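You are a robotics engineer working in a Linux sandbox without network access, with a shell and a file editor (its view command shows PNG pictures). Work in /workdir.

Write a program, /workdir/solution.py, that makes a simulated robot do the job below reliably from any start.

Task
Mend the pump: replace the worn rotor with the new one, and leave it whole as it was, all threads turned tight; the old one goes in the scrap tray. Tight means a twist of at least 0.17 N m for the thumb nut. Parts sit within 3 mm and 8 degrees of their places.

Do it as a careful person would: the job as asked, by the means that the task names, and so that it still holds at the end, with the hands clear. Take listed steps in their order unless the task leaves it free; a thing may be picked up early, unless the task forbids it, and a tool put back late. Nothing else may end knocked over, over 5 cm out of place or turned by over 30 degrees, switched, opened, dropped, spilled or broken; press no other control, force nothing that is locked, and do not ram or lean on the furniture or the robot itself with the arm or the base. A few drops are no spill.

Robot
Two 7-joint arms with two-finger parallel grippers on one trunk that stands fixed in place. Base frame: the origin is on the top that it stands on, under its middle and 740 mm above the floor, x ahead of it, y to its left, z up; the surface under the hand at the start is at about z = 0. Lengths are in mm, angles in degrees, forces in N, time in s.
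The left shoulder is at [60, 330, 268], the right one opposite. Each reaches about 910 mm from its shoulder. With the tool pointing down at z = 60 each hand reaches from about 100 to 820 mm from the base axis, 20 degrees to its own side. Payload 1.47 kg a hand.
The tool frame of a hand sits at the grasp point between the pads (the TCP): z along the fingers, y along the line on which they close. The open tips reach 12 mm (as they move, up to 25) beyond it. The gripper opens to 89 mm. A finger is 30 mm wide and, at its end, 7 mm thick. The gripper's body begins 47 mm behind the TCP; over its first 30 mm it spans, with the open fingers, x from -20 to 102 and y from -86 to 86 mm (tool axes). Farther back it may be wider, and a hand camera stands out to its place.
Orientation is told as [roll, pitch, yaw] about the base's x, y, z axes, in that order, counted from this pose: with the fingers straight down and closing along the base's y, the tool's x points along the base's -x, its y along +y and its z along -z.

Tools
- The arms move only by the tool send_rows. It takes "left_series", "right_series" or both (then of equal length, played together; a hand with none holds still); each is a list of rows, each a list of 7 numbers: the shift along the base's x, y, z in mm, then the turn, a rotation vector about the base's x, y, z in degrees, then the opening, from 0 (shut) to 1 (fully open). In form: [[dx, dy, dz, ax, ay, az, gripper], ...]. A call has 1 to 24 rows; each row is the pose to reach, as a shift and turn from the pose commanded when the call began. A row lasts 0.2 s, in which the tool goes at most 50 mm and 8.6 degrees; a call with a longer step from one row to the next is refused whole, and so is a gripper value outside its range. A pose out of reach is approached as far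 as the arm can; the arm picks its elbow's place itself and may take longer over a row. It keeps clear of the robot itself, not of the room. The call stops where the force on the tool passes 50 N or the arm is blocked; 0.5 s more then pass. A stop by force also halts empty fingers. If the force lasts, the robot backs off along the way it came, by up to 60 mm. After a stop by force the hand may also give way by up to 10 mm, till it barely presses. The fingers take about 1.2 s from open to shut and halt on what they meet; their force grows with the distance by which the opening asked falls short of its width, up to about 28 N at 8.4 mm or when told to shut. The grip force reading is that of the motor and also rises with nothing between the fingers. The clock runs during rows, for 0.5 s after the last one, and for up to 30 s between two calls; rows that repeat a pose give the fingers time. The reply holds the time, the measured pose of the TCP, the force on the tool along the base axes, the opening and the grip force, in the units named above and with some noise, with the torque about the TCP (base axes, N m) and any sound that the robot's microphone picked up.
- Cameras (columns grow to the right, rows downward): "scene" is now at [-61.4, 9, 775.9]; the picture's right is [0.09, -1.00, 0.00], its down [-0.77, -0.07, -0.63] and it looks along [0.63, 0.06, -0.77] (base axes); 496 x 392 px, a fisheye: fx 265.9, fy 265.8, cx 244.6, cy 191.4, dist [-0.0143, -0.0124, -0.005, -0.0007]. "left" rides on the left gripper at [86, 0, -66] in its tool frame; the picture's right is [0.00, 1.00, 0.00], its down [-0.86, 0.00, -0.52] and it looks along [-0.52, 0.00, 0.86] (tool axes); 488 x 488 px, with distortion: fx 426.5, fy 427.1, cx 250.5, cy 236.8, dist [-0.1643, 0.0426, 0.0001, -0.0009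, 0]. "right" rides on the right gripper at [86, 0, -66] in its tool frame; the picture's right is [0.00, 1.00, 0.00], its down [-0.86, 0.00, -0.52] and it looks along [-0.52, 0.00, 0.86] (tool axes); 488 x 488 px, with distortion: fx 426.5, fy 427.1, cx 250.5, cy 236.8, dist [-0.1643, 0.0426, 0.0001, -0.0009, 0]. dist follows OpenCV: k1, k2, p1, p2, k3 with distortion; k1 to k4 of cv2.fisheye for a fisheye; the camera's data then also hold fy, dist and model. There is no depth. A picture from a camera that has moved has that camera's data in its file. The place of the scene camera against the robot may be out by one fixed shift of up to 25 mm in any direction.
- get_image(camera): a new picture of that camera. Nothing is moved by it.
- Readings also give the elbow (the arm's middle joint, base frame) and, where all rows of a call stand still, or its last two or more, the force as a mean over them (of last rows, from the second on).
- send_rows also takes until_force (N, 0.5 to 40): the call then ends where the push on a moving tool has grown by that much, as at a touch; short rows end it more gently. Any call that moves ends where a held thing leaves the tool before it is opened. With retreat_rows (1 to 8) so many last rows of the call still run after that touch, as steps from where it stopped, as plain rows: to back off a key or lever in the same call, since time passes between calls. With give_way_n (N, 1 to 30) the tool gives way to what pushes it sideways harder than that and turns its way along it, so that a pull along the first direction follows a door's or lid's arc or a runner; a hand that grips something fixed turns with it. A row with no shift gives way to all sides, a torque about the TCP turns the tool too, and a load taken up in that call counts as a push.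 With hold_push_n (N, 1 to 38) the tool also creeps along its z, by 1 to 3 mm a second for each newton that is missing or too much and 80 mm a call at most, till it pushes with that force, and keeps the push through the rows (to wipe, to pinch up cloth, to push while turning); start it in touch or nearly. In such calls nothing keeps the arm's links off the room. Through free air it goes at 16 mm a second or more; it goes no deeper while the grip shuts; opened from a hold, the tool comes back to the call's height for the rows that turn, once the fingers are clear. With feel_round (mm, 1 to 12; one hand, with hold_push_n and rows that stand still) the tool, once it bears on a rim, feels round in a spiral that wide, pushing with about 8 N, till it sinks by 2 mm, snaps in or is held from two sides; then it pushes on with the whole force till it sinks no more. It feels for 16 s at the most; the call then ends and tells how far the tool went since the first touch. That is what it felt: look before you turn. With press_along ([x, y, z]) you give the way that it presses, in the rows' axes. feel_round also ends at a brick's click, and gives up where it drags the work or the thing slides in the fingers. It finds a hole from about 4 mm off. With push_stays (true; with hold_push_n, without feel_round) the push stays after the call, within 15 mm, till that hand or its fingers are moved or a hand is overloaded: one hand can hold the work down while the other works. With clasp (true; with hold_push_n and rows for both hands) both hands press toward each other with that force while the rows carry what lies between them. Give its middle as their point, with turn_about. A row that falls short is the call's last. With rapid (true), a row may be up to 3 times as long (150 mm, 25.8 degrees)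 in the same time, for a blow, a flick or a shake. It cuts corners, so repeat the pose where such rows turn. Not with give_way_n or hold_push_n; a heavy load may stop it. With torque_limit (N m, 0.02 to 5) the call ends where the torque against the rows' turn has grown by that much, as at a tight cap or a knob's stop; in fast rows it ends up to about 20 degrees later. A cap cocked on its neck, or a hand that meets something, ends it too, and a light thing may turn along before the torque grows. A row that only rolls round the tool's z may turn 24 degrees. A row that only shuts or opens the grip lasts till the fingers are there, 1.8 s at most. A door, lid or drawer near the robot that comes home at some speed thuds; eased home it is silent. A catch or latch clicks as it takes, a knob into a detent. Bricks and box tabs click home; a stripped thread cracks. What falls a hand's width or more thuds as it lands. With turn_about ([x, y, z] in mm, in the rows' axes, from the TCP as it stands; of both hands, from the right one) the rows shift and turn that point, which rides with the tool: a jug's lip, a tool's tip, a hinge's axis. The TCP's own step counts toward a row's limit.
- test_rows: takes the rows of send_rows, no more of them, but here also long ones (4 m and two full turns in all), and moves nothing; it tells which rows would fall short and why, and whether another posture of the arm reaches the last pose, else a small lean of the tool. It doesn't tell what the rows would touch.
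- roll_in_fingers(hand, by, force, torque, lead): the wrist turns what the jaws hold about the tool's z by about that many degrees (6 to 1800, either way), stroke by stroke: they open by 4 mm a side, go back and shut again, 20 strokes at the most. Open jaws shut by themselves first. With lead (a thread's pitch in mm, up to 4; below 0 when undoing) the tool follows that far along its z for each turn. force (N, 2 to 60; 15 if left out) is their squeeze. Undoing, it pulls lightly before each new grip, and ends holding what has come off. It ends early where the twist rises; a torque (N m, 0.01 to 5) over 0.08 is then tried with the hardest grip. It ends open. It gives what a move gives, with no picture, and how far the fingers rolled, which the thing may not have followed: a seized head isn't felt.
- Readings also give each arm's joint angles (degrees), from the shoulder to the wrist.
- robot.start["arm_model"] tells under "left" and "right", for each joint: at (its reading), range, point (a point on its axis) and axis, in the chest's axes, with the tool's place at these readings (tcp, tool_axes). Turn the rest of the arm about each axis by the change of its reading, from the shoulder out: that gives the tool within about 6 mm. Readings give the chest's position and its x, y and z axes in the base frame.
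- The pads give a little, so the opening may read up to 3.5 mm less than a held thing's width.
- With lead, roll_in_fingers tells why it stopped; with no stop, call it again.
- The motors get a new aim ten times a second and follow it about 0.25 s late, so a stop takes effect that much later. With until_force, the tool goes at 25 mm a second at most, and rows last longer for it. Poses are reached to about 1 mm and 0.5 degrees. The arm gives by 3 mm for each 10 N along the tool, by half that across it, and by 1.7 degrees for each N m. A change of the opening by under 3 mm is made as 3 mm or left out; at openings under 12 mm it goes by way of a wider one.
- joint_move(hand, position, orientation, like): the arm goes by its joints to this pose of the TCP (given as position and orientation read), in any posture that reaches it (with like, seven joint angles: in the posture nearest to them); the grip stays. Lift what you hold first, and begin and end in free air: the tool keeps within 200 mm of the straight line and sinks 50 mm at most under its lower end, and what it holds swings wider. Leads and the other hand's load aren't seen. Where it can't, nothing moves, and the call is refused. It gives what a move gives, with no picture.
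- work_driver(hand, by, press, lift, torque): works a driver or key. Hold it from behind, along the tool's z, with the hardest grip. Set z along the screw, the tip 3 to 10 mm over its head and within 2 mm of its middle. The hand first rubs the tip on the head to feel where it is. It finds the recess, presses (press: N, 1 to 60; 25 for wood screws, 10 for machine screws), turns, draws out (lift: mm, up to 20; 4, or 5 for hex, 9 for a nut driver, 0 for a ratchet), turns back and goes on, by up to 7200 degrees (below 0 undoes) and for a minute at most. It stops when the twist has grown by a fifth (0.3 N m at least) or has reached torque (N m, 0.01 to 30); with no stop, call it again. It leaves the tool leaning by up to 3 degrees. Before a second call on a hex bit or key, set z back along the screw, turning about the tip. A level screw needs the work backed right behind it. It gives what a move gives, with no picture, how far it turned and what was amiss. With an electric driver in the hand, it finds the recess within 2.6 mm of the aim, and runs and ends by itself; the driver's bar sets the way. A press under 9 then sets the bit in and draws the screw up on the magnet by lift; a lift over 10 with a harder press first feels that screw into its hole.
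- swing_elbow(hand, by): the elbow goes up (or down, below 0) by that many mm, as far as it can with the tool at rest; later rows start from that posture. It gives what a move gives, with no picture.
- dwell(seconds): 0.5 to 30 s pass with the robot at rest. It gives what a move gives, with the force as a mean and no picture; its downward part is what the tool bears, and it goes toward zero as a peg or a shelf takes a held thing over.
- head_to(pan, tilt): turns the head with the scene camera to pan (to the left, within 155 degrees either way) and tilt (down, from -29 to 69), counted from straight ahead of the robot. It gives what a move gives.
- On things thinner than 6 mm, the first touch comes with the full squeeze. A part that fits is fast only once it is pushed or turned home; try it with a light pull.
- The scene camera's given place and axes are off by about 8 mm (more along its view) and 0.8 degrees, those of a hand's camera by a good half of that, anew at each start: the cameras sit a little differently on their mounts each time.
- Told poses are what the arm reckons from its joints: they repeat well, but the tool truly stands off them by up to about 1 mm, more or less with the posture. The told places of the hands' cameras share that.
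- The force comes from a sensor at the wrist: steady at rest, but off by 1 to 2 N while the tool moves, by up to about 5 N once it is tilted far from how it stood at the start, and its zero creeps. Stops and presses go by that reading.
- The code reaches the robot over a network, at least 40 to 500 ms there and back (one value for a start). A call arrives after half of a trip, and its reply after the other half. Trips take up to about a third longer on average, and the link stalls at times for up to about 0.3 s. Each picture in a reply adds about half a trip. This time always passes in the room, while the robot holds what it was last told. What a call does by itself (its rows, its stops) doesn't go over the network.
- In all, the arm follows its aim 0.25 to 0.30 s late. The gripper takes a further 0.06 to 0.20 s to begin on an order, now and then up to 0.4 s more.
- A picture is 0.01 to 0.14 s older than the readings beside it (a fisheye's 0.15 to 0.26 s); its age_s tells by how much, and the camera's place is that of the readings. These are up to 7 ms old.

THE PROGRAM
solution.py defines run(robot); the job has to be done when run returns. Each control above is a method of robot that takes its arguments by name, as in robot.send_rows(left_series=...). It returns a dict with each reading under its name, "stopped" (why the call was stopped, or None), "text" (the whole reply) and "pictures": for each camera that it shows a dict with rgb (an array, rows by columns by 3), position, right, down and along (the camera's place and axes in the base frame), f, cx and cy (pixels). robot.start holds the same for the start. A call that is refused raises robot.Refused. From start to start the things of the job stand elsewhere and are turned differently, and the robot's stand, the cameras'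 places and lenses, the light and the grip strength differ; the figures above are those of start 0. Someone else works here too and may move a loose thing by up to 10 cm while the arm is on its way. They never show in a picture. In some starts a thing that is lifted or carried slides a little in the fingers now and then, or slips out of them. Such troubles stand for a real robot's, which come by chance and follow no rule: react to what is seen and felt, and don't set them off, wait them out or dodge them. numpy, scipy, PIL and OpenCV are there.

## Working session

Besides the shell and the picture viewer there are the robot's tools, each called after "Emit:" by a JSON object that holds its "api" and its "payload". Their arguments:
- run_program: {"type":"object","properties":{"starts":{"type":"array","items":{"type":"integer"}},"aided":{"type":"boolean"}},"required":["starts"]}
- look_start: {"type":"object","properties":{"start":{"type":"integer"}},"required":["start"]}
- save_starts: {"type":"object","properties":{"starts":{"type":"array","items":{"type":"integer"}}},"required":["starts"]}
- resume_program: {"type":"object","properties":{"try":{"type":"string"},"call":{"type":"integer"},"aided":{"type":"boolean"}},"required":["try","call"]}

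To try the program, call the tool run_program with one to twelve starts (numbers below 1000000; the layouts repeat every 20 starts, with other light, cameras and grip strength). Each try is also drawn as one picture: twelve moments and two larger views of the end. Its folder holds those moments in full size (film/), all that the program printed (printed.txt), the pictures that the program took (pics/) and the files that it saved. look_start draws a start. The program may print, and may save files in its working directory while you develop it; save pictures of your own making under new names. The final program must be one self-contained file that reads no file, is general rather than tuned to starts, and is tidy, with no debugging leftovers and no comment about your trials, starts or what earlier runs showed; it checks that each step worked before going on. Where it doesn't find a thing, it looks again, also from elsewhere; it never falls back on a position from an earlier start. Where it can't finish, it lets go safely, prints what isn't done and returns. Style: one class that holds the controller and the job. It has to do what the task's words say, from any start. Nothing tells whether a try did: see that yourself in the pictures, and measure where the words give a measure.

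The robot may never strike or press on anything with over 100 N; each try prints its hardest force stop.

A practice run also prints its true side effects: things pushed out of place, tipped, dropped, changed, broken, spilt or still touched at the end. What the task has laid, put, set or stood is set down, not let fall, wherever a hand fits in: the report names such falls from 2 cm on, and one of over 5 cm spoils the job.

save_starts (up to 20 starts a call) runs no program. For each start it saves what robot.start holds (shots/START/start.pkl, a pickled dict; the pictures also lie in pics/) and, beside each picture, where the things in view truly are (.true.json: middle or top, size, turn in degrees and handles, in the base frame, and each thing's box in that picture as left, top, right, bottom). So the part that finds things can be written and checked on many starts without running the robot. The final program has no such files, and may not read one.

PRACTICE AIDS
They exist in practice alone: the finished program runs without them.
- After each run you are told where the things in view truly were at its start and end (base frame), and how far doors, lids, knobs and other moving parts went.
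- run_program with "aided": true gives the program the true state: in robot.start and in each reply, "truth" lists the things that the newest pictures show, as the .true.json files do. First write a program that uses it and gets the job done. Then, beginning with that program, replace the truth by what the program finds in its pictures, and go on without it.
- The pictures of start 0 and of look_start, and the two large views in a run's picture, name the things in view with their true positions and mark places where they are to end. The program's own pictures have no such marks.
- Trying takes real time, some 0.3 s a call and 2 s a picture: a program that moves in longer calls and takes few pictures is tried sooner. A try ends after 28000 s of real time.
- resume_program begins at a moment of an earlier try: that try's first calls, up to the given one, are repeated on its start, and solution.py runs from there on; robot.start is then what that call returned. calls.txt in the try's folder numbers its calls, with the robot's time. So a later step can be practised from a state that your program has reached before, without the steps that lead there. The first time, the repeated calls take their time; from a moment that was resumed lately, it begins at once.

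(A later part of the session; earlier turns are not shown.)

View /workdir/dev/a.png

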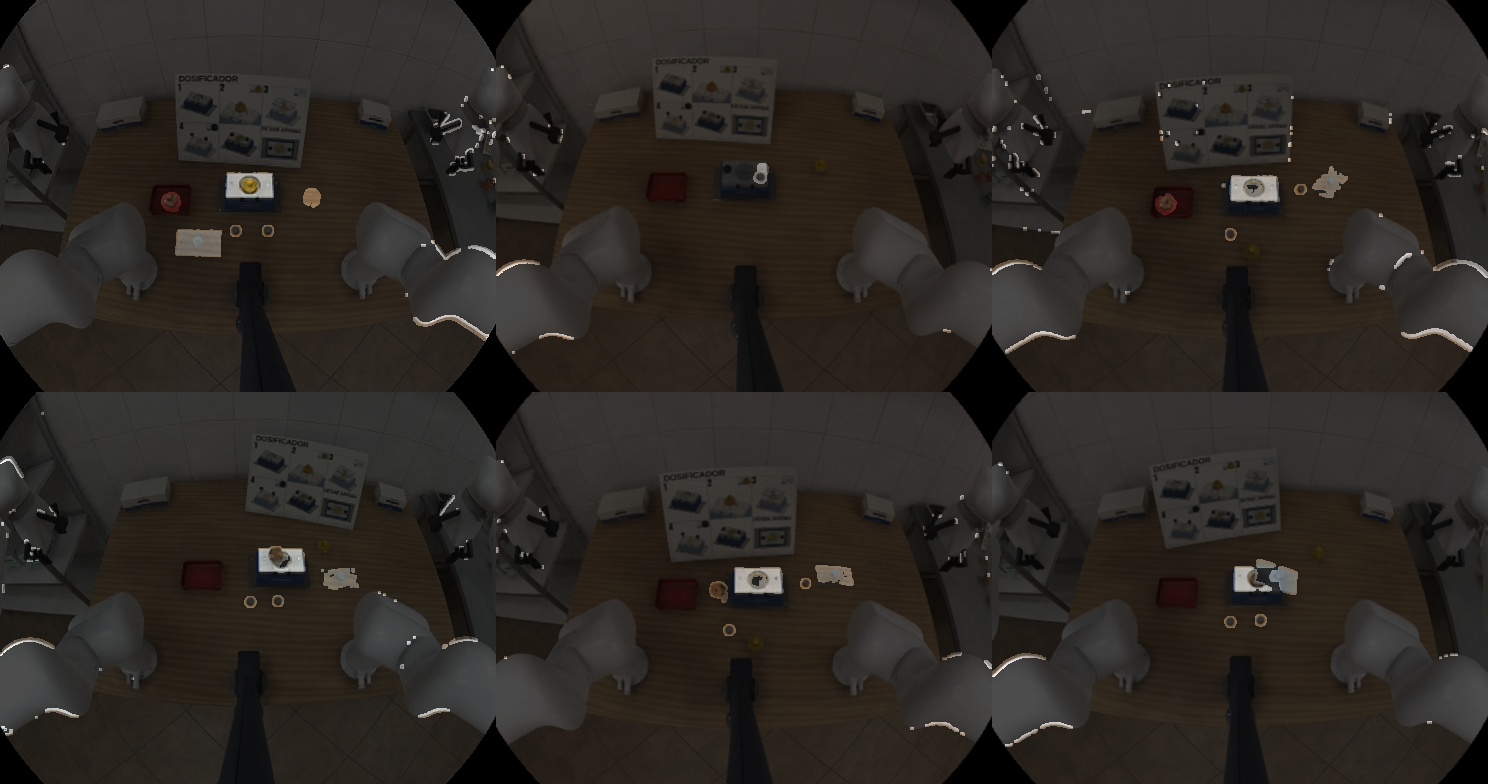

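```bash
cd /workdir; ls; ls dev; wc -l dev/core.py; sed -n 1,420p dev/core.py
```

```text
__pycache__
dev
pics
runs
shots
solution.py
start0
a.png
b.png
base.py
build.sh
core.py
core_v1.py
core_v2.py
core_v3a.py
core_v3b.py
core_v3c.py
core_v3d.py
core_v3e.py
dims1.py
dims2.py
drop.py
e1.py
e2.py
e3.py
e4.py
e5.py
hook.py
lg.sh
m_left_0.png
m_left_1.png
m_right_0.png
m_right_1.png
m_scene_0.png
m_scene_1.png
mont.py
moved.py
off.py
parts
shove.py
show.py
t1.py
t10.py
t11.py
t12.py
t13.py
t14.py
t15.py
t16.py
t17.py
t18.py
t19.py
t2.py
t20.py
t21.py
t22.py
t23.py
t24.py
t3.py
t3b.py
t4.py
t5.py
t6.py
t7.py
t8.py
t9.py
vis.py
x1.py
x2.py
x3.py
x4.py
x5.py
x6.py
1274 dev/core.py
"""Mends the pump: nuts and cover off, worn rotor to the tray, new rotor in, all back on.

Lengths are in mm, angles in degrees, and a pose is a 4 x 4 matrix in the base frame.
A part's own frame lies at the middle of its foot. A hand's frame lies at the TCP; with the
fingers down its z points up, the jaws close along its y and the camera is on its -x side.
"""
import cv2
import numpy as np
from numpy.linalg import inv, norm
from scipy.spatial import cKDTree
from scipy.spatial.transform import Rotation

SIDE = {'right': -1, 'left': 1}
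SHOULDER = {'right': np.array([60, -330]), 'left': np.array([60, 330])}     # seen from above
REACH = (205, 670)      # distances from a shoulder that are reached with the fingers down
CROSSING = 170          # how far a hand works on the other hand's side
BENCH = (-30, -540), (660, 540)
SPAN = 89               # between the open pads
OPEN, LOOSE = 0.5, 0.4  # openings: to take a part, to go round a nut
CRUISE = 150            # TCP height at which an empty hand travels
LOOKOUT = 250           # TCP height for a wide view
LOW = 42                # height at which a held part is carried over the bench
CALL_BUDGET = 1500

STUD_Y = 52             # the studs stand this far to either side of the shaft
STUD_TOP = 92
ROTOR_Z, COVER_Z, NUT_Z, THREAD_Z = 56, 74, 79, 84      # heights of the parts' feet on the pump
TRAY_FLOOR = 4
THREAD_PITCH = 0.8
STROKE = 264            # wrist turn of one stroke on a nut
TIGHT = 0.21            # N m, with a margin for the sensor's noise

# half, base: half sizes and height of the broad lower piece; grip: TCP height over the foot;
# width: between the pads; period: the turn that leaves it the same; slack: how much too high it
# may seem on its seat; tilts: the ways in which it can come to rest
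NUT = dict(kind='nut', half=(12.5, 12.5), base=19, height=19, grip=28.5, width=24.6, period=0,
           slack=2.2, tilts=(0, 40, 90))
COVER = dict(kind='cover', half=(39, 66), base=5, height=25, grip=33, width=28.2, period=180,
             slack=5, tilts=(0, 12, 40))
ROTOR = dict(kind='rotor', half=(23, 23), base=17, height=36, grip=45, width=17.9, period=90,
             slack=4, tilts=(0, 20, 40, 90, 127, 180))
TRAY = dict(kind='tray', half=(50, 65), base=28, height=28, grip=90, width=0, period=180)
PARTS = {'right nut': NUT, 'left nut': NUT, 'cover': COVER, 'new rotor': ROTOR,
         'worn rotor': dict(ROTOR, kind='worn'), 'tray': TRAY}

# The gripper as boxes in the hand's frame: x from, x to, half width, z from, z to.
# The fingers' half widths count from their pads.
FINGERS = ((-15, 15, 7.5, -25, -10), (-15, 15, 14, -10, 8), (-16, 16, 32, 8, 47))
PALM = ((-102, 20, 62, 47, 75), (-102, 50, 55, 75, 130), (-60, 60, 60, 130, 300))


class PumpRepair:
    """The controller and the job."""

    def __init__(self, robot):
        self.robot = robot
        self.state = robot.start
        self.calls = 0
        self.aim = {}           # per hand: x, y, z, yaw (not wrapped), pitch, roll
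        self.sent = {}          # per hand: the pose that the arm was last told
        self.grip = {hand: 1.0 for hand in SIDE}
        self.mount = {camera: np.eye(4) for camera in ('left', 'right', 'scene')}
        self.bias = {hand: np.zeros(3) for hand in SIDE}    # camera's reckoning less the arm's
        self.lens = {hand: inv(self.measured(hand)) @ self.told(self.state['pictures'][hand])
                     for hand in SIDE}                      # told camera pose in the hand's frame
        self.pump = {}          # the pump's pose as each camera sees it
        self.first_view = None  # the scene camera's picture of the untouched bench
        self.where = {}         # last known pose of each part
        self.fitted = {'right nut', 'left nut', 'cover', 'worn rotor'}
        self.tall = np.zeros((0, 3))    # points on the leaflet and other things to keep off
        self.hand = None        # the hand at work; the other one is parked
        self.held = None        # name of the part in it
        self.hold = None        # that part's pose in the hand's frame
        self.gap = 0            # the opening with which it was taken
        for hand in SIDE:
            self.resync(hand, 0)

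    # ---------------------------------------------------------------- geometry

    @staticmethod
    def pose(x=0, y=0, z=0, yaw=0, pitch=0, roll=0):
        pose = np.eye(4)
        pose[:3, :3] = Rotation.from_euler('xyz', [roll, pitch, yaw], degrees=True).as_matrix()
        pose[:3, 3] = x, y, z
        return pose

    @staticmethod
    def apply(pose, points):
        return points @ pose[:3, :3].T + pose[:3, 3]

    @staticmethod
    def near(points, xy, radius=330):
        return points[norm(points[:, :2] - xy, axis=1) < radius]

    @staticmethod
    def heading(vector):
        return np.degrees(np.arctan2(vector[1], vector[0]))

    @staticmethod
    def yaw_of(pose):
        return np.degrees(np.arctan2(-pose[0, 1], pose[1, 1]))

    @staticmethod
    def tilt_of(pose):
        return np.degrees(np.arccos(np.clip(pose[2, 2], -1, 1)))

    @staticmethod
    def wrap(angle, near=0, period=360):
        return near + (angle - near + period / 2) % period - period / 2

    @staticmethod
    def solid(*rings, at=(0, 0), flat=(0, 0), corners=40):
        """Corners of a convex body of (radius, height) rings; flat draws them out to rounded boxes."""
        angle = (np.arange(corners) + 0.5) * 2 * np.pi / corners
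        circle = np.c_[np.cos(angle), np.sin(angle)]
        return np.vstack([np.insert(at + radius * circle + np.sign(circle) * flat, 2, z, axis=1)
                          for radius, z in rings])

    @staticmethod
    def box(half_x, half_y, low, high):
        return np.array([[x, y, z] for x in (-half_x, half_x) for y in (-half_y, half_y)
                         for z in (low, high)], float)

    def shape(self, kind):
        """A thing as convex bodies: name -> (corners, colour channel, sign, bodies hiding it).

        The sign tells whether the channel is higher inside the outline than outside it.
        A body without a channel only hides others.
        """
        solid, box = self.solid, self.box
        nut = solid((12.26, 4.15), (12.26, 15.4), (9.18, 19))
        if kind == 'nut':
            return {'nut': (nut, 'light', -1, ('collar',)),
                    'collar': (solid((7.3, 0), (7.3, 4.15)), 'light', -1, ('nut',))}
        if kind == 'tray':
            return {'tray': (solid((11, 0.5), (12, 27.5), flat=(38, 53)), 'red', 1, ())}
        if kind == 'cover':
            holes = {f'hole at {y}': (solid((2.75, 5), at=(0, y)), 'haze', -1, ('neck',))
                     for y in (-STUD_Y, STUD_Y)}
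            return {'plate': (box(38.6, 65.8, 0, 5), 'haze', 1, ('neck',)),
                    'neck': (solid((14, 5), (14, 25)), None, 0, ()),
                    'knob': (solid((13.7, 20.8), (11.6, 25)), 'haze', 1, ()), **holes}
        if kind in ('rotor', 'worn'):
            tint = ('blue', -1) if kind == 'rotor' else ('brown', 1)
            pins = {f'pin at {at}': (solid((1.85, 16.3), at=at, corners=12), 'blue', 1, ('stem',))
                    for at in ((17.5, 0), (0, 17.5), (-17.5, 0), (0, -17.5))}
            return {'stem': (solid((8.93, 16.3), (8.93, 33.3), (7.6, 36)), *tint, ('disc', 'foot')),
                    'disc': (solid((21.8, 14.3), (21.8, 16.3)), *tint, ('stem', 'foot')),
                    'foot': (solid((21.8, 0), (21.8, 2)), *tint, ('stem', 'disc')), **pins}
        nuts = {name: (nut + self.seat_of(name)[:3, 3], 'light', -1, ())
                for name in ('right nut', 'left nut') if name in self.fitted}
        return {'plate': (box(59.3, 99.65, 0, 3), 'blue', 1, ('body', 'head', *nuts)),
                'rim': (solid((31.7, COVER_Z)), 'light', -1, ('knob', *nuts)),
                'body': (box(48, 74, 2, 56), None, 0, ()),
                'head': (box(40, 67, 54, NUT_Z), None, 0, ()),
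                'knob': (solid((14, NUT_Z), (14, 99)), None, 0, ()), **nuts}

    def bulk(self, name):
        """All the corners of a part."""
        return np.vstack([body[0] for body in self.shape(PARTS[name]['kind']).values()])

    def middle(self, name, pose):
        return self.apply(pose, np.array([0, 0, PARTS[name]['height'] / 2]))

    def seat_of(self, name):
        """Where a part belongs, in the pump's frame."""
        if PARTS[name] is NUT:
            return self.pose(0, SIDE[name.split()[0]] * STUD_Y, NUT_Z)
        return self.pose(z=COVER_Z if name == 'cover' else ROTOR_Z)

    # ------------------------------------------------------------------ vision

    def told(self, picture):
        """The pose that is given for a picture's camera."""
        pose = self.pose(*picture['position'])
        axes = np.array([picture['right'], picture['down'], picture['along']]).T
        pose[:3, :3] = Rotation.from_matrix(axes).as_matrix()
        return pose

    def take(self, camera):
        """A new picture, with colours relative to the bench's wood and the fingers masked.

        A hand's camera tells its place more finely than the arm does, so the hand goes by it.
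        """
        view = dict(self.call('get_image', camera=camera)['pictures'][camera])
        view['told'] = self.told(view)
        view['eye'] = inv(view['told'] @ self.mount[camera])
        rgb = cv2.GaussianBlur(view['rgb'].astype(np.float32), (0, 0), 0.8) + 1
        r, g, b = cv2.split(rgb)
        wood = (r > 1.12 * g) & (r < 1.55 * g) & (b > 0.45 * g) & (b < 0.82 * g) & (g > 40)
        tone = np.median(rgb[wood], axis=0) if wood.sum() > 500 else (150, 112, 72)
        view['colour'] = rgb / np.float32(tone)
        r, g, b = cv2.split(view['colour'])
        view.update(light=(r + 2 * g + b) / 4, blue=b - g, red=r - g, free=np.ones_like(g))
        view['brown'] = -2 * abs(np.log(r / g / 1.22)) - 0.4 * g    # likeness to the worn rotor
        view['haze'] = ((b - r) / g                                 # likeness to the clear cover
                        - np.hypot(1.33 * np.log(b / g / 1.41), 1.05 * np.log(g / 1.1)))
        if camera in SIDE:
            self.bias[camera] = np.zeros(3)
            view['arm'] = self.measured(camera)
            view['hand'] = self.sent[camera] = view['told'] @ inv(self.lens[camera])
            self.bias[camera] = view['hand'][:3, 3] - view['arm'][:3, 3]
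            for finger in self.fingers(self.state[camera + '_width']):
                self.blank(view, self.apply(view['hand'], finger))
        return view

    def blank(self, view, corners):
        """Masks the part of a picture that a convex body covers."""
        pixels = self.project(view, self.apply(view['eye'], corners))
        cv2.fillConvexPoly(view['free'], cv2.convexHull(np.int32(pixels)), 0)

    def fingers(self, width):
        """Boxes round the two fingers, in the hand's frame."""
        tip = -np.interp(width, [13, 31, 44, 67, 89], [25.2, 24.7, 23.5, 19.3, 12])
        return [self.box(15.5, thick / 2 + 0.6, tip + low, tip + 65)
                + [0, side * (width + thick) / 2, 0]
                for side in (-1, 1) for thick, low in ((7, -0.6), (14, 15), (36, 36))]

    @staticmethod
    def project(view, points):
        """Pixels of points that are given in the camera's frame."""
        depth = np.maximum(points[..., 2], 1)
        x, y, k = points[..., 0] / depth, points[..., 1] / depth, view['dist']
        r2 = x * x + y * y
        if view['model'] == 'fisheye':
            r = np.sqrt(r2) + 1e-9
            angle = np.arctan(r)
            scale = angle * np.polyval([k[3], k[2], k[1], k[0], 1], angle * angle) / r
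            x, y = x * scale, y * scale
        else:
            scale = 1 + r2 * (k[0] + r2 * (k[1] + r2 * k[4])) + 2 * (k[3] * x + k[2] * y)
            x, y = x * scale + k[3] * r2, y * scale + k[2] * r2
        return np.stack([x * view['f'] + view['cx'], y * view['fy'] + view['cy']], -1).clip(-5000, 5000)

    @staticmethod
    def sample(image, pixels):
        """The image's values at a 2-D array of pixels; zero outside of it."""
        return cv2.remap(image, np.float32(pixels), None, cv2.INTER_LINEAR)

    def overhead(self, view, z, low, high, cell):
        """The picture laid on a level plane: the cells' places and a mask for each colour."""
        places = np.moveaxis(np.mgrid[low[0]:high[0]:cell, low[1]:high[1]:cell], 0, -1)
        pixels = self.project(view, self.apply(view['eye'], np.insert(places, 2, z, axis=2)))
        seen = self.sample(view['free'], pixels) > 0.99
        r, g, b = cv2.split(self.sample(view['colour'], pixels) + 1e-6)
        warm, cool, light = r / g, b / g, (r + 2 * g + b) / 4
        masks = {'wood': (abs(warm - 1) < 0.14) & (abs(cool - 1) < 0.2),
                 'white': (cool > 1.2) & (light > 1.15),
                 'tray': warm > 1.6,
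                 'rotor': (cool < 0.62) & (warm < 1.3) & (light > 0.3),
                 'worn': (light < 0.75) & (warm > 1.05) & (warm < 1.6),
                 'cover': (cool > 1.13) & (cool < 2) & (light > 0.6),
                 'nut': (light < 0.55) & (warm < 1.05) & (cool > 1) & (cool < 2.6)}
        masks['other'] = ~masks['wood']
        blue = cv2.blur(np.float32((cool > 2.4 * warm) & seen), (int(220 / cell),) * 2)
        masks['pump'] = masks['other'] & (blue > 0.015)
        return places, {name: np.float32(mask & seen) for name, mask in masks.items()}

    def patches(self, view, kind, low, high, count=3):
        """Places where a patch of the thing's colour and size stands out, the best first."""
        z, inner, outer = {'pump': (35, 80, 125), 'tray': (14, 55, 90), 'cover': (5, 45, 85),
                           'rotor': (14, 20, 34), 'worn': (14, 20, 34), 'nut': (12, 11, 22)}[kind]
        cell = max(2, inner / 12)
        places, masks = self.overhead(view, z, low, high, cell)
        reach = int(1.25 * outer / cell)
        distance = cell * norm(np.mgrid[-reach:reach + 1, -reach:reach + 1], axis=0)
        disc, ring = distance < inner, (distance > outer) & (distance < 1.25 * outer)

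        def mean(mask, kernel):
            return cv2.filter2D(mask, -1, kernel / kernel.sum(), borderType=cv2.BORDER_CONSTANT)

        score = mean(masks[kind], disc) * (1 - 0.8 * mean(masks['other'], ring))
        found = []
        while len(found) < count and score.max() > 0.1:
            place = places[np.unravel_index(score.argmax(), score.shape)]
            distance = norm(places - place, axis=2)
            found.append(places[(distance < inner) & (score > 0.9 * score.max())].mean(0))
            score[distance < 2.3 * inner] = 0
        return found

    def outline(self, view, pose, shape):
        """The visible outline of a shape whose pose is given in the camera's frame.

        Per body: its points, their pixels and outward normals, its channel and its sign.
        """
        hulls = {}
        for name, (corners, *_) in shape.items():
            points = self.apply(pose, corners)
            flat = view['f'] * points[:, :2] / np.maximum(points[:, 2:], 1)
            order = cv2.convexHull(np.float32(flat), returnPoints=False).ravel()
            sides = np.roll(flat[order], -1, axis=0) - flat[order]
            hulls[name] = corners[order], flat[order], sides, norm(sides, axis=1) + 1e-9
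        outline = []
        for name, (_, channel, sign, hiders) in shape.items():
            if channel is None:
                continue
            corners, flat, sides, lengths = hulls[name]
            ends = np.cumsum(lengths)
            along = np.linspace(0, ends[-1], int(np.clip(ends[-1] / 4, 20, 160)), endpoint=False)
            side = np.searchsorted(ends, along)
            share = (1 - (ends[side] - along) / lengths[side])[:, None]
            edge = (np.roll(corners, -1, axis=0) - corners)[side]
            points = corners[side] + share * edge
            pixels = self.project(view, self.apply(pose, points))
            tangent = self.project(view, self.apply(pose, points + 0.01 * edge)) - pixels
            normals = tangent[:, ::-1] * [1, -1] / (norm(tangent, axis=1, keepdims=True) + 1e-12)
            across = pixels[:, None] + np.array([[-3], [3]]) * normals[:, None]
            shown = self.sample(view['free'], across).min(1) > 0.99
            own = flat[side] + share * sides[side]
            for hider in hiders:
                _, starts, walls, spans = hulls[hider]
                outward = walls[:, ::-1] * [1, -1] / spans[:, None]
                shown &= ((own[:, None] - starts) * outward).sum(2).max(1) > 3
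            if shown.any():
                outline.append((points[shown], pixels[shown], normals[shown], channel, sign))
        return outline

    def search(self, views, shape, poses, radius, step):
        """These poses, each shifted within a level square to where it fits best; the best first."""
        shifts = np.mgrid[-radius:radius + 0.1:step, -radius:radius + 0.1:step, 0:1].reshape(3, -1).T
        found = []
        for pose in poses:
            score = np.zeros(len(shifts))
            for view in views:
                seen_as, moved = view['eye'] @ pose, shifts @ view['eye'][:3, :3].T
                gap = max(2.0, 0.7 * step * view['f'] / max(seen_as[2, 3], 50))
                for points, _, normals, channel, sign in self.outline(view, seen_as, shape):
                    skip = 1 + len(points) // 40
                    pixels = self.project(view, self.apply(seen_as, points[::skip]) + moved[:, None])
                    inside, outside = (self.sample(view[channel], pixels + way * gap * normals[::skip])
                                       for way in (-1, 1))
                    contrast = np.clip(sign * (inside - outside), -0.2, 0.2)
                    score += skip * (contrast * self.sample(view['free'], pixels)).sum(1)
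            found.append((score.max(), self.pose(*shifts[score.argmax()]) @ pose))
        return [pose for _, pose in sorted(found, key=lambda item: -item[0])]

    def edges(self, view, pixels, normals, channel, sign, reach):
        """The picture's edges next to an outline, and a weight for each."""
        steps = np.arange(-reach - 1.5, reach + 1.6, 0.5)
        across = pixels[:, None] + steps[:, None] * normals[:, None]
        tangent = (normals[:, ::-1] * [-1, 1])[:, None]
        profile = sum(self.sample(view[channel], across + way * tangent) for way in (-1, 0, 1)) / 3
        slope = np.maximum(sign * (profile[:, :-4] - profile[:, 4:]), 0)
        before, here, after = slope[:, :-2], slope[:, 1:-1], slope[:, 2:]
        peaks = here * ((here >= before) & (here >= after))
        steps = steps[3:-3]
        best = np.arange(len(pixels)), (peaks * np.exp(-0.5 * (steps / reach) ** 2)).argmax(1)
        bend = np.minimum(before[best] - 2 * here[best] + after[best], -1e-6)
        offset = steps[best[1]] + np.clip(0.25 * (before[best] - after[best]) / bend, -0.5, 0.5)
        return pixels + offset[:, None] * normals, np.clip((peaks[best] - 0.03) / 0.1, 0, 1)

    def fit(self, views, shape, poses, spread, start=None, reaches=(8, 5, 3, 3, 2)):
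        """Fits a shape to the edges in some views.

        poses(values) gives its pose in each camera's frame; spread tells how far each value
        may stray from zero. Returns the values and the share of the outline that is borne out.
        """
        prior = 1 / np.square(spread)
        values = np.zeros(len(spread)) if start is None else np.array(start, float)
        for reach in reaches:
            pieces = [(index, points, normals,
                       *self.edges(views[index], pixels, normals, channel, sign, reach))
                      for index, pose in enumerate(poses(values))
                      for points, pixels, normals, channel, sign
                      in self.outline(views[index], pose, shape)]
            if not pieces:
                return values, 0

            def misses(trial):
                placed = poses(trial)
                return np.concatenate([
                    ((self.project(views[i], self.apply(placed[i], points)) - edges) * normals).sum(1)
                    for i, points, normals, edges, _ in pieces])

            strength = np.concatenate([piece[-1] for piece in pieces])
            miss = misses(values)
            slopes = np.array([(misses(values + nudge) - miss) / 0.01
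                               for nudge in 0.01 * np.eye(len(values))])
            change = np.zeros(len(values))
            for scale in np.geomspace(reach + 1, max(2, reach / 3), 8):
                weights = strength / (1 + ((miss + change @ slopes) / scale) ** 2) ** 2
                change = -np.linalg.solve((slopes * weights) @ slopes.T + np.diag(prior),
                                          slopes @ (weights * miss) + prior * values)
            values = values + change
        return values, np.mean((abs(miss + change @ slopes) < 1.2) & (strength > 0.3))

    def match(self, view, kind, guess, radius=9, step=1.5, period=0):
        """The pose of an upright thing near a guess, and how well the picture bears it out."""
        shape = self.shape(kind)
        turns = np.arange(-period / 2, period / 2, 3) if period else [0]
        guesses = [guess @ self.pose(yaw=turn) for turn in turns]
        pose = self.search([view], shape, guesses, radius, step)[0]
        values, quality = self.fit(
            [view], shape, lambda v: [view['eye'] @ pose @ self.pose(v[0], v[1], 0, v[2])],
            (10, 10, 10 if period else 0.01))
        pose = pose @ self.pose(values[0], values[1], 0, values[2])
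        return pose, quality * self.exposure(view, shape, pose)

    def exposure(self, view, shape, pose):
        """1 where most of a shape lies in the picture's free part, less where it does not."""
        corners = self.apply(view['eye'] @ pose, next(iter(shape.values()))[0])
        return min(1, self.sample(view['free'], self.project(view, corners)[None]).mean() / 0.7)

    def examine(self, views, name, xy, levels, radius):
        """The pose of a part that may lie in any way near a place, and how well it is borne out."""
        part, corners = PARTS[name], self.bulk(name)
        shape = {body: rest for body, rest in self.shape(part['kind']).items() if 'pin' not in body}
        middle, found = self.pose(z=part['height'] / 2), []
        for tilt in part['tilts']:
            attitudes = [self.pose(yaw=way, pitch=tilt) @ self.pose(yaw=spin - way) @ inv(middle)
                         for way in range(0, 360, 30 if tilt % 180 else 360)
                         for spin in range(0, 180, 12 if part is COVER else 180)]
            poses = [self.pose(*xy, level - self.apply(attitude, corners)[:, 2].min()) @ attitude
                     for attitude in attitudes for level in levels]
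            for pose in self.search(views, shape, poses, radius, 4 if part is COVER else 3)[:6]:
                def placed(values):
                    return pose @ middle @ self.pose(*values) @ inv(middle)

                values, quality = self.fit(
                    views, shape, lambda v: [view['eye'] @ placed(v) for view in views],
```

```bash
cd /workdir; sed -n 420,850p dev/core.py
```

```text
                    views, shape, lambda v: [view['eye'] @ placed(v) for view in views],
                    (5, 5, 5, 10 if part is COVER else 0.01, 10, 10), reaches=(14, 10, 8, 5, 3, 3, 2))
                shown = np.mean([self.exposure(view, shape, placed(values)) for view in views])
                found.append((placed(values), quality * shown))
        return max(found, key=lambda item: item[1])

    def shows_hole(self, view, pose):
        """Whether a nut that seems to stand at this pose has its threaded hole uppermost."""
        circles = np.array([self.solid((radius, NUT['height'])) for radius in (1, 5)])
        pixels = self.project(view, self.apply(view['eye'] @ pose, circles))
        hole, face = self.sample(view['light'], pixels).mean(1)
        return hole < 0.6 * face

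    # ------------------------------------------------------------------ motion

    def call(self, control, **arguments):
        self.calls += 1
        if self.calls == CALL_BUDGET:
            raise RuntimeError('there have been too many attempts')
        reply = getattr(self.robot, control)(**arguments)
        if 'left_position' in reply:
            self.state = reply
        return reply

    def reading(self, name):
        return self.state[f'{self.hand}_{name}']

    def measured(self, hand):
        roll, pitch, yaw = self.state[hand + '_orientation']
        return self.pose(*self.state[hand + '_position'] + self.bias[hand], yaw, pitch, roll)

    def resync(self, hand, near_yaw):
        """Takes the measured pose as the commanded one."""
        pose = self.sent[hand] = self.measured(hand)
        roll, pitch, yaw = self.state[hand + '_orientation']
        self.aim[hand] = np.array([*pose[:3, 3], self.wrap(yaw, near_yaw),
                                   *(lean if abs(lean) > 1.5 else 0 for lean in (pitch, roll))])

    def row(self, aim):
        hand = self.hand
        turn = self.pose(*aim)[:3, :3] @ self.sent[hand][:3, :3].T
        turn = Rotation.from_matrix(turn).as_rotvec(degrees=True)
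        swing = aim[3] - self.aim[hand][3]
        if abs(swing) > 90 and swing * turn[2] < 0:
            turn *= 1 - 360 / norm(turn)
        return [*map(float, aim[:3] - self.sent[hand][:3, 3]), *map(float, turn), self.grip[hand]]

    def follow(self, corners, grip=None, step=35, turn=8, **limit):
        """Sets the fingers, then moves through some aims. False if that was stopped."""
        hand, rows, path = self.hand, [], []
        if grip not in (None, self.grip[hand]):
            self.grip[hand] = grip
            rows.append([0, 0, 0, 0, 0, 0, grip])
        for start, end in zip([self.aim[hand], *corners], corners):
            way = end - start
            rolls = abs(way[3]) > 8 + 24 * norm(way[:3]) and not start[4:].any() and not end[4:].any()
            count = np.ceil(max(norm(way[:3]) / step, norm(way[3:]) / (23.9 if rolls else turn)) - 1e-6)
            if count:
                path += list(np.linspace(start, end, int(count) + 1))
        while rows or path:
            leg, path = [self.aim[hand], *path[:23]], path[23:]
            rows += [self.row(aim) for aim in leg[1:]]
            reply = self.call('send_rows', **{hand + '_series': rows}, **limit)
            stopped, rows, way = reply['stopped'], [], leg[-1] - leg[0]
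            miss = inv(self.pose(*leg[-1])) @ self.measured(hand)
            if stopped and 'until_force' in limit and "row's line" in stopped:
                reached = self.measured(hand)[:3, 3] - leg[0][:3]
                self.aim[hand] = leg[0] + way * (reached @ way[:3]) / (way[:3] @ way[:3])
                self.sent[hand] = self.pose(*self.aim[hand])
            elif stopped or norm(miss[:3, 3]) > 5 or norm(miss[:3, :3] - np.eye(3)) > 0.08:
                self.resync(hand, (leg[0][3] + leg[-1][3]) / 2)
                stopped = True
            elif len(leg) > 1:
                self.aim[hand], self.sent[hand] = leg[-1], self.pose(*leg[-1])
                if 'out of reach' in reply['text']:
                    self.sent[hand] = self.measured(hand)
            self.check_hold()
            if stopped:
                return False
        return True

    def move(self, xy=None, z=None, yaw=None, **options):
        """Moves in a straight line. False if that was stopped."""
        goal = self.aim[self.hand].copy()
        for index, value in ((slice(0, 2), xy), (2, z), (3, yaw)):
            if value is not None:
                goal[index] = value
        return self.follow([goal], **options)

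    def lower(self, z, force=6, step=5):
        """Goes down to a height. False if something was touched on the way."""
        return self.move(z=z, step=step, until_force=force)

    def go(self, *goal, **options):
        """A straight move through free air, which has to arrive."""
        if not self.move(*goal, **options):
            raise RuntimeError(f'the {self.hand} hand did not get through')

    def route(self, start, end):
        """Corners of a path that is straight from above, and rises where things are in the way."""
        line = np.linspace(start, end, 2 + int(abs(end - start)[[0, 1, 3, 4]].max() / 8))
        if self.held:
            line[:, 2] = LOW - min(self.underside(start[4]), self.underside(end[4]))
        else:
            line[:, 2] = np.maximum(line[:, 2], CRUISE)
        needs = self.headroom(line)
        blocked = np.flatnonzero(needs > line[:, 2])
        if not len(blocked):
            return [line[0], line[-1]]
        first, last, high = blocked[0] - 1, blocked[-1] + 1, line.copy()
        high[:, 2] = needs.max()
        return [*((line[0], line[first], high[first]) if first >= 0 else high[:1]),
                *((high[last], line[last], line[-1]) if last < len(line) else high[-1:])]

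    def detour(self, start, end):
        """The aims after start on a way to end that does not cut close by the shoulder."""
        line, shoulder = np.linspace(start, end, 9), SHOULDER[self.hand]
        radii = norm(line[:, :2] - shoulder, axis=1)
        if radii.min() > min(REACH[0], radii[0], radii[-1]) - 5:
            return [end]
        bearing = (self.bearing(start) + self.bearing(end)) / 2
        line[4, :2] = shoulder + 300 * self.pose(yaw=bearing)[:2, 0]
        return [line[4], end]

    def travel(self, xy, yaw, pitch=0, z=0, grip=None, strict=True):
        """Goes over a place, to the height given or the least one that is safe on the way.

        A held part is turned where it is low over the bench.
        """
        start, end = self.aim[self.hand], np.array([*xy, z, yaw, pitch, 0])
        stations = [start, end]
        if self.held and abs(yaw - start[3]) > 30:
            veer = self.bearing(xy) - self.bearing(start[:2])
            if self.foot() < LOW + 5 and not start[4]:
                stations.insert(1, np.r_[start[:3], yaw - veer, 0, 0])
            else:
                stations.insert(1, np.r_[end[:3], start[3] + veer, 0, 0])
        stations[1:] = [aim for leg in zip(stations, stations[1:]) for aim in self.detour(*leg)]
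        corners = [aim for leg in zip(stations, stations[1:]) for aim in self.route(*leg)]
        if not self.follow(corners, grip) and strict:
            raise RuntimeError(f'the {self.hand} hand did not get through')

    def park(self, hand):
        """Takes a hand out to its side, in a posture that leaves the wrist free to turn."""
        self.hand = hand
        place = np.array([260, SIDE[hand] * 500, 320])
        yaw = self.bearing(place[:2]) + SIDE[hand] * 45
        self.move(z=max(200, self.aim[hand][2]))
        self.follow(self.detour(self.aim[hand], np.r_[place, self.aim[hand][3], 0, 0]), grip=1.0)
        try:
            self.call('joint_move', hand=hand, position=place.tolist(), orientation=[0, 0, float(yaw)],
                      like=[-25, -35, 0, 125, 0, 90, -135])
            self.aim[hand] = np.array([*place, yaw, 0, 0])
            self.sent[hand] = self.pose(*self.aim[hand])
        except self.robot.Refused:
            self.move(yaw=yaw)
        if norm(self.measured(hand)[:3, 3] - place) > 3:
            self.resync(hand, yaw)
        self.hand = None

    def use(self, hand):
        if self.hand not in (None, hand):
            self.park(self.hand)
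        self.hand = hand

    # ---------------------------------------------------------------- planning

    def bearing(self, xy):
        """The direction from the working arm's shoulder to a place."""
        return self.heading(xy[:2] - SHOULDER[self.hand])

    @staticmethod
    def spare_reach(hand, xy):
        """How far inside the area where a hand works with the fingers down these places lie."""
        own, other = (norm(xy - SHOULDER[hand] * [1, way], axis=-1) for way in (1, -1))
        return np.min([own - REACH[0], other - REACH[0] - 10, REACH[1] - own,
                       CROSSING + SIDE[hand] * xy[..., 1]], axis=0)

    def goal_of(self, name):
        return (self.where['tray'] if name == 'worn rotor' else self.pump['right'])[:2, 3]

    def hand_for(self, name, xy):
        """The hand that reaches a part's place and, if it can, its goal; else the right one."""
        return max(SIDE, key=lambda hand: [min(0, self.spare_reach(hand, place))
                                           for place in (xy, self.goal_of(name))])

    def obstacles(self, *ignored):
        """Points on all that the gripper and what it holds have to keep off.

        Things are made of blocks: a pose, half sizes and a height. One with equal sizes is round.
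        """
        pump = self.pump['right']
        blocks = [(pump, (60, 100), 4), (pump, (49, 75), 56), (pump, (46, 67), COVER_Z)]
        blocks += [(pump @ self.pose(y=side * STUD_Y), (4, 4), STUD_TOP) for side in (-1, 1)]
        if 'robot' not in ignored:
            blocks += [(self.pose(*xy), (60, 60), 350) for xy in SHOULDER.values()]
            blocks += [(np.eye(4), (49, 49), 85), (self.pose(25), (48, 24), 102),   # the head's post
                       (np.eye(4), (24, 24), 350)]
        for name in set(self.where) - set(ignored):
            pose, part = self.where[name], PARTS[name]
            blocks.append((pose, part['half'], part['base']))
            blocks.append((pose, [part['width'] / 2] * 2, part['height']))
        points = [self.tall]
        for pose, half, height in blocks:
            grid = np.meshgrid(*(np.linspace(-h, h, int(h / 4) + 2) for h in half),
                               np.linspace(0, height, 4))
            grid = np.reshape(grid, (3, -1))
            if half[0] == half[1]:
                grid[:2] *= np.minimum(1, half[0] / (norm(grid[:2], axis=0) + 1e-9))
            points.append(self.apply(pose, grid.T))
        return np.vstack(points)

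    @staticmethod
    def gripper(opening=OPEN * SPAN):
        """The boxes that hold the gripper, by their lowest and highest corners."""
        boxes = np.vstack([np.add(FINGERS, [0, 0, opening / 2, 0, 0]), PALM])
        return zip(boxes[:, [0, 2, 3]] * [1, -1, 1], boxes[:, [1, 2, 4]])

    def clearance(self, pose, points, opening=OPEN * SPAN):
        """The least distance between the gripper at a pose and some points."""
        points = self.apply(inv(pose), points)
        return min(norm(points - points.clip(low, high), axis=1).min(initial=99)
                   for low, high in self.gripper(opening))

    def underside(self, pitch):
        """The height over the TCP of the lowest point of the held part and the fingers."""
        corners = np.vstack([self.apply(self.hold, self.bulk(self.held)), self.box(15, 0, -25, 0)])
        return self.apply(self.pose(pitch=pitch), corners)[:, 2].min()

    def headroom(self, aims):
        """For each aim, the least TCP height at which gripper and load pass over all things."""
        bodies = [(self.box(1, 1, -1, 1) * (high - low) / 2 + (high + low) / 2, 8)
                  for low, high in self.gripper()]
        if self.held:
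            bodies.append((self.apply(self.hold, self.bulk(self.held)), 20))
        points, heights = self.obstacles(self.held, 'robot'), []
        for x, y, _, yaw, pitch, _ in aims:
            local = self.apply(inv(self.pose(x, y, 0, yaw)), self.near(points, (x, y)))
            needs = []
            for corners, gap in bodies:
                corners = self.apply(self.pose(pitch=pitch), corners)
                low, high = corners.min(0), corners.max(0)
                below = np.all((local[:, :2] > low[:2] - gap) & (local[:, :2] < high[:2] + gap), axis=1)
                needs.append(local[below, 2].max(initial=0) - low[2] + 7)
            heights.append(max(needs))
        return np.array(heights)

    def yaws(self, xy, square, turns):
        """Those of the yaws square + turn that the wrist can take at a place, by their turns.

        Each comes with its distance from the wrist's easiest one.
        """
        side, bearing = SIDE[self.hand], self.bearing(xy)
        swings = {turn: side * (square + turn - bearing) % 360 for turn in turns}
        return [(turn, bearing + side * swing, abs(swing - 55))
                for turn, swing in swings.items() if 20 <= swing <= 340]

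    def stances(self, xy, z, points, square=0, costs=None, pitch=0):
        """The hand's yaws at a place and the room that each leaves it, the best first.

        costs tells by which turns they may differ from square, and how much less each is liked.
        """
        costs = costs or self.squarely(NUT)
        points = self.near(points, xy, 330 if pitch else 170)
        options = []
        for turn, yaw, strain in self.yaws(xy, square, costs):
            room = self.clearance(self.pose(*xy, z, yaw, pitch), points)
            options.append((costs[turn] + 0.03 * strain - min(room, 22), yaw, room))
        return [option[1:] for option in sorted(options)]

    def stance(self, *place, **options):
        return self.stances(*place, **options)[0][0]

    @staticmethod
    def squarely(part):
        """Costs that favour taking a part square to its sides."""
        return {turn: 9 * bool(turn % (part['period'] or 15)) for turn in range(0, 360, 15)}

    def reachable(self, aims):
        """The first of some aims that the arm can take from above, and leave again."""
        for aim in aims[:40]:
            over = np.r_[aim[:2], max(CRUISE, aim[2] + 80), aim[3:]]
            path = *np.linspace(self.aim[self.hand], over, 16)[1:], (over + aim) / 2, aim
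            rows = [self.row(step) for step in path]
            if 'fall short' not in self.call('test_rows', **{self.hand + '_series': rows})['text']:
                return aim
        raise RuntimeError(f'the {self.hand} hand does not get there')

    def free_spot(self, name):
        """A clear place nearby, from where a hand can take the part on to its goal, and a yaw."""
        part, pump, aim = PARTS[name], self.pump[self.hand], self.aim[self.hand]
        points = self.obstacles(name)
        spots = np.mgrid[130:560:12, -450:450:12].reshape(2, -1).T
        gap = cKDTree(points[:, :2]).query(spots)[0]
        spots = spots[gap > max(50, norm(part['half']) + 18)]
        spots = spots[self.spare_reach(self.hand, spots) > 15]
        spare = np.max([self.spare_reach(hand, spots)
                        + 10 * min(0, self.spare_reach(hand, self.goal_of(name))) for hand in SIDE], 0)
        cost = (norm(spots - aim[:2], axis=1) + 0.5 * np.maximum(spots[:, 0] - pump[0, 3], 0)
                + 1.5 * np.maximum(100 - spare, 0) + 1.5 * np.maximum(180 - norm(spots, axis=1), 0))
        for spot in spots[np.argsort(cost)][:300]:
            yaw, room = self.stances(spot, part['grip'], points, aim[3], self.squarely(part))[0]
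            if room > 20:
                return spot, yaw
        raise RuntimeError(f'there is no free place for the {name}')

    @staticmethod
    def righting(axis):
        """The pitch that best rights a part with this axis in the hand's frame, and the tilt left."""
        lean = np.degrees(np.arctan2(axis[0], axis[2]))
        pitch = np.clip(-lean, -30, 45)
        return pitch, abs(lean + pitch)

    def awkward_grasps(self, name, pose):
        """Aims that take a part which lies askew or is hard to get at, the best first, and an opening.

        A knob or stem is taken about along its axis; a nut, or a rotor that lies, from any side.
        """
        part, axis = PARTS[name], pose[:3, 2]
        by_waist = part is not COVER and self.tilt_of(pose) > 60
        by_stem = part is not NUT and not by_waist
        handle = self.apply(pose, np.array([0, 0, 10 if by_waist else part['grip'] - 17]))
        opening = 12 + (2 * part['half'][0] if by_waist else part['width'])
        floor = self.apply(pose, self.bulk(name))[:, 2].min()
        points = self.near(self.obstacles(name), handle[:2])
        tips, options = self.box(15, opening / 2 + 7, -25, -25), []
        for _, yaw, strain in self.yaws(handle, self.heading(axis), range(0, 360, 15)):
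            for pitch in range(-30, 61, 10):
                turn = self.pose(yaw=yaw, pitch=pitch)
                seen = axis @ turn[:3, :3]
                skew = np.degrees(np.arcsin(abs(seen[1])))
                if 20 < skew < 70 or by_stem and (skew > 11 or seen[2] < 0.85):
                    continue
                stretch = max(0, 20 - self.spare_reach(self.hand, handle[:2] + 250 * turn[:2, 2]))
                cost = (0.2 * max(self.righting(seen)[1], 10) + 0.3 * skew + 0.2 * stretch
                        + 20 * by_stem * (1 - seen[2]) + 0.02 * abs(pitch) + 0.005 * strain)
                for aside, depth in ((x, z) for x in (0, -5, 5, -9, 9) for z in (17, 20, 22)):
                    tcp = handle + turn[:3, :3] @ (aside, 0, depth)
                    corners = self.apply(turn, tips) + tcp
                    over_base = self.apply(inv(pose), corners)[:, 2].min() - part['base']
                    if corners[:, 2].min() < floor + 1.5 or by_stem and over_base < 1.5:
                        continue
                    room = self.clearance(self.pose(*tcp, yaw, pitch), points, opening)
                    if room > 1:
                        options.append((cost + 0.1 * abs(aside) + 0.3 * depth - 2 * min(room, 6),
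                                        *tcp, yaw, pitch, 0))
        best = {}
        for option in sorted(options):
            best.setdefault(option[4:6], np.array(option[1:]))
        return list(best.values()), opening

    # ----------------------------------------------------------------- looking

    def survey(self):
        """A picture of the whole bench, with both hands out of the way."""
        if self.hand:
            self.park(self.hand)
        view = self.take('scene')
        if 'right' in self.pump:
            view['eye'] = view['eye'] @ self.pump['scene'] @ inv(self.pump['right'])
        return view

    def find_pump(self):
        for pan, tilt in ((0, 62), (20, 50), (-20, 50)):
            self.call('head_to', pan=pan, tilt=tilt)
            view = self.survey()
            found = [self.match(view, 'pump', self.pose(*place), 21, 3, 180)
                     for place in self.patches(view, 'pump', *BENCH)]
            pose, quality = max(found, key=lambda item: item[1], default=(None, 0))
            if quality > 0.52:
                self.pump['scene'] = self.pose(*pose[:2, 3], 0, self.wrap(self.yaw_of(pose), 0, 180))
                return view
        raise RuntimeError('the pump is not in sight')

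    def calibrate(self, hand):
        """Views the pump from all round, to find it and how the camera sits on the hand."""
        self.use(hand)
        guess = self.pump.get('right', self.pump['scene'])
        self.go(guess[:2, 3], 235, self.bearing(guess[:2, 3]) + SIDE[hand] * 55)
        views = [self.take(hand)]
        guess, _ = self.match(views[0], 'pump', guess, 57, 3, 12)
        shape, values = self.shape('pump'), np.zeros(9)

        def placed(v):
            return guess @ self.pose(v[6], v[7], 0, v[8])

        def poses(v):
            return [inv(view['told'] @ self.pose(*v[:6])) @ placed(v) for view in views]

        for y, swing, z in ((-45, 45, 150), (0, 135, 160), (45, 225, 150), (0, 315, 160)):
            xy = self.apply(placed(values), np.array([0, y, 0]))[:2]
            self.go(xy, z, self.bearing(xy) + SIDE[hand] * swing)
            views.append(self.take(hand))
            values, quality = self.fit(views, shape, poses, (8, 8, 8, 1, 1, 1, 10, 10, 3), values,
                                       (28, 20, 14, 8, 5, 3, 2))
        if quality < 0.55:
            raise RuntimeError(f'the {hand} camera does not find the pump')
        self.mount[hand], self.pump[hand] = self.pose(*values[:6]), placed(values)
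        lens = np.mean([inv(view['arm']) @ view['told'] for view in views[1:]], axis=0)
        lens[:3, :3] = Rotation.from_matrix(lens[:3, :3]).as_matrix()
        self.lens[hand] = lens

    def map_bench(self, view):
        """Notes the large things on the bench, such as the leaflet, as obstacles."""
        cell = 4
        places, masks = self.overhead(view, 0, (0, -680), (800, 680), cell)
        pixels = self.project(view, self.apply(view['eye'], np.insert(places, 2, 0, axis=2)))
        shadow = np.zeros_like(view['free'])
        pump = np.vstack([self.box(70, 110, 0, 3), self.box(48, 75, 0, 100)])
        corners = self.project(view, self.apply(view['eye'] @ self.pump['right'], pump))
        cv2.fillConvexPoly(shadow, cv2.convexHull(np.int32(corners)), 1)
        own_arms = (places[..., 0] < 290) & (abs(places[..., 1]) > 230)
        large = masks['other'] * (self.sample(shadow, pixels) < 0.5) * ~own_arms
        large *= 1 - cv2.dilate(masks['tray'], np.ones((5, 5)))
        large = cv2.morphologyEx(np.uint8(large), cv2.MORPH_OPEN, np.ones((15, 15), np.uint8))
        depth = cell * cv2.distanceTransform(large, cv2.DIST_L2, 3)
        points = np.dstack([places, np.minimum(20 + 4 * depth, 280)])[::2, ::2]
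        self.tall = points[large[::2, ::2] > 0]

    def prepare(self):
        for hand in SIDE:
            self.park(hand)
        view = self.first_view = self.find_pump()
        for hand in ('left', 'right'):
            self.calibrate(hand)
        view['eye'] = view['eye'] @ self.pump['scene'] @ inv(self.pump['right'])
        self.map_bench(view)
        self.where = {name: self.pump['right'] @ self.seat_of(name) for name in self.fitted}
        for name in ('tray', 'new rotor'):
            for place in self.patches(view, PARTS[name]['kind'], *BENCH, count=1):
                self.where[name] = self.pose(*place)
```

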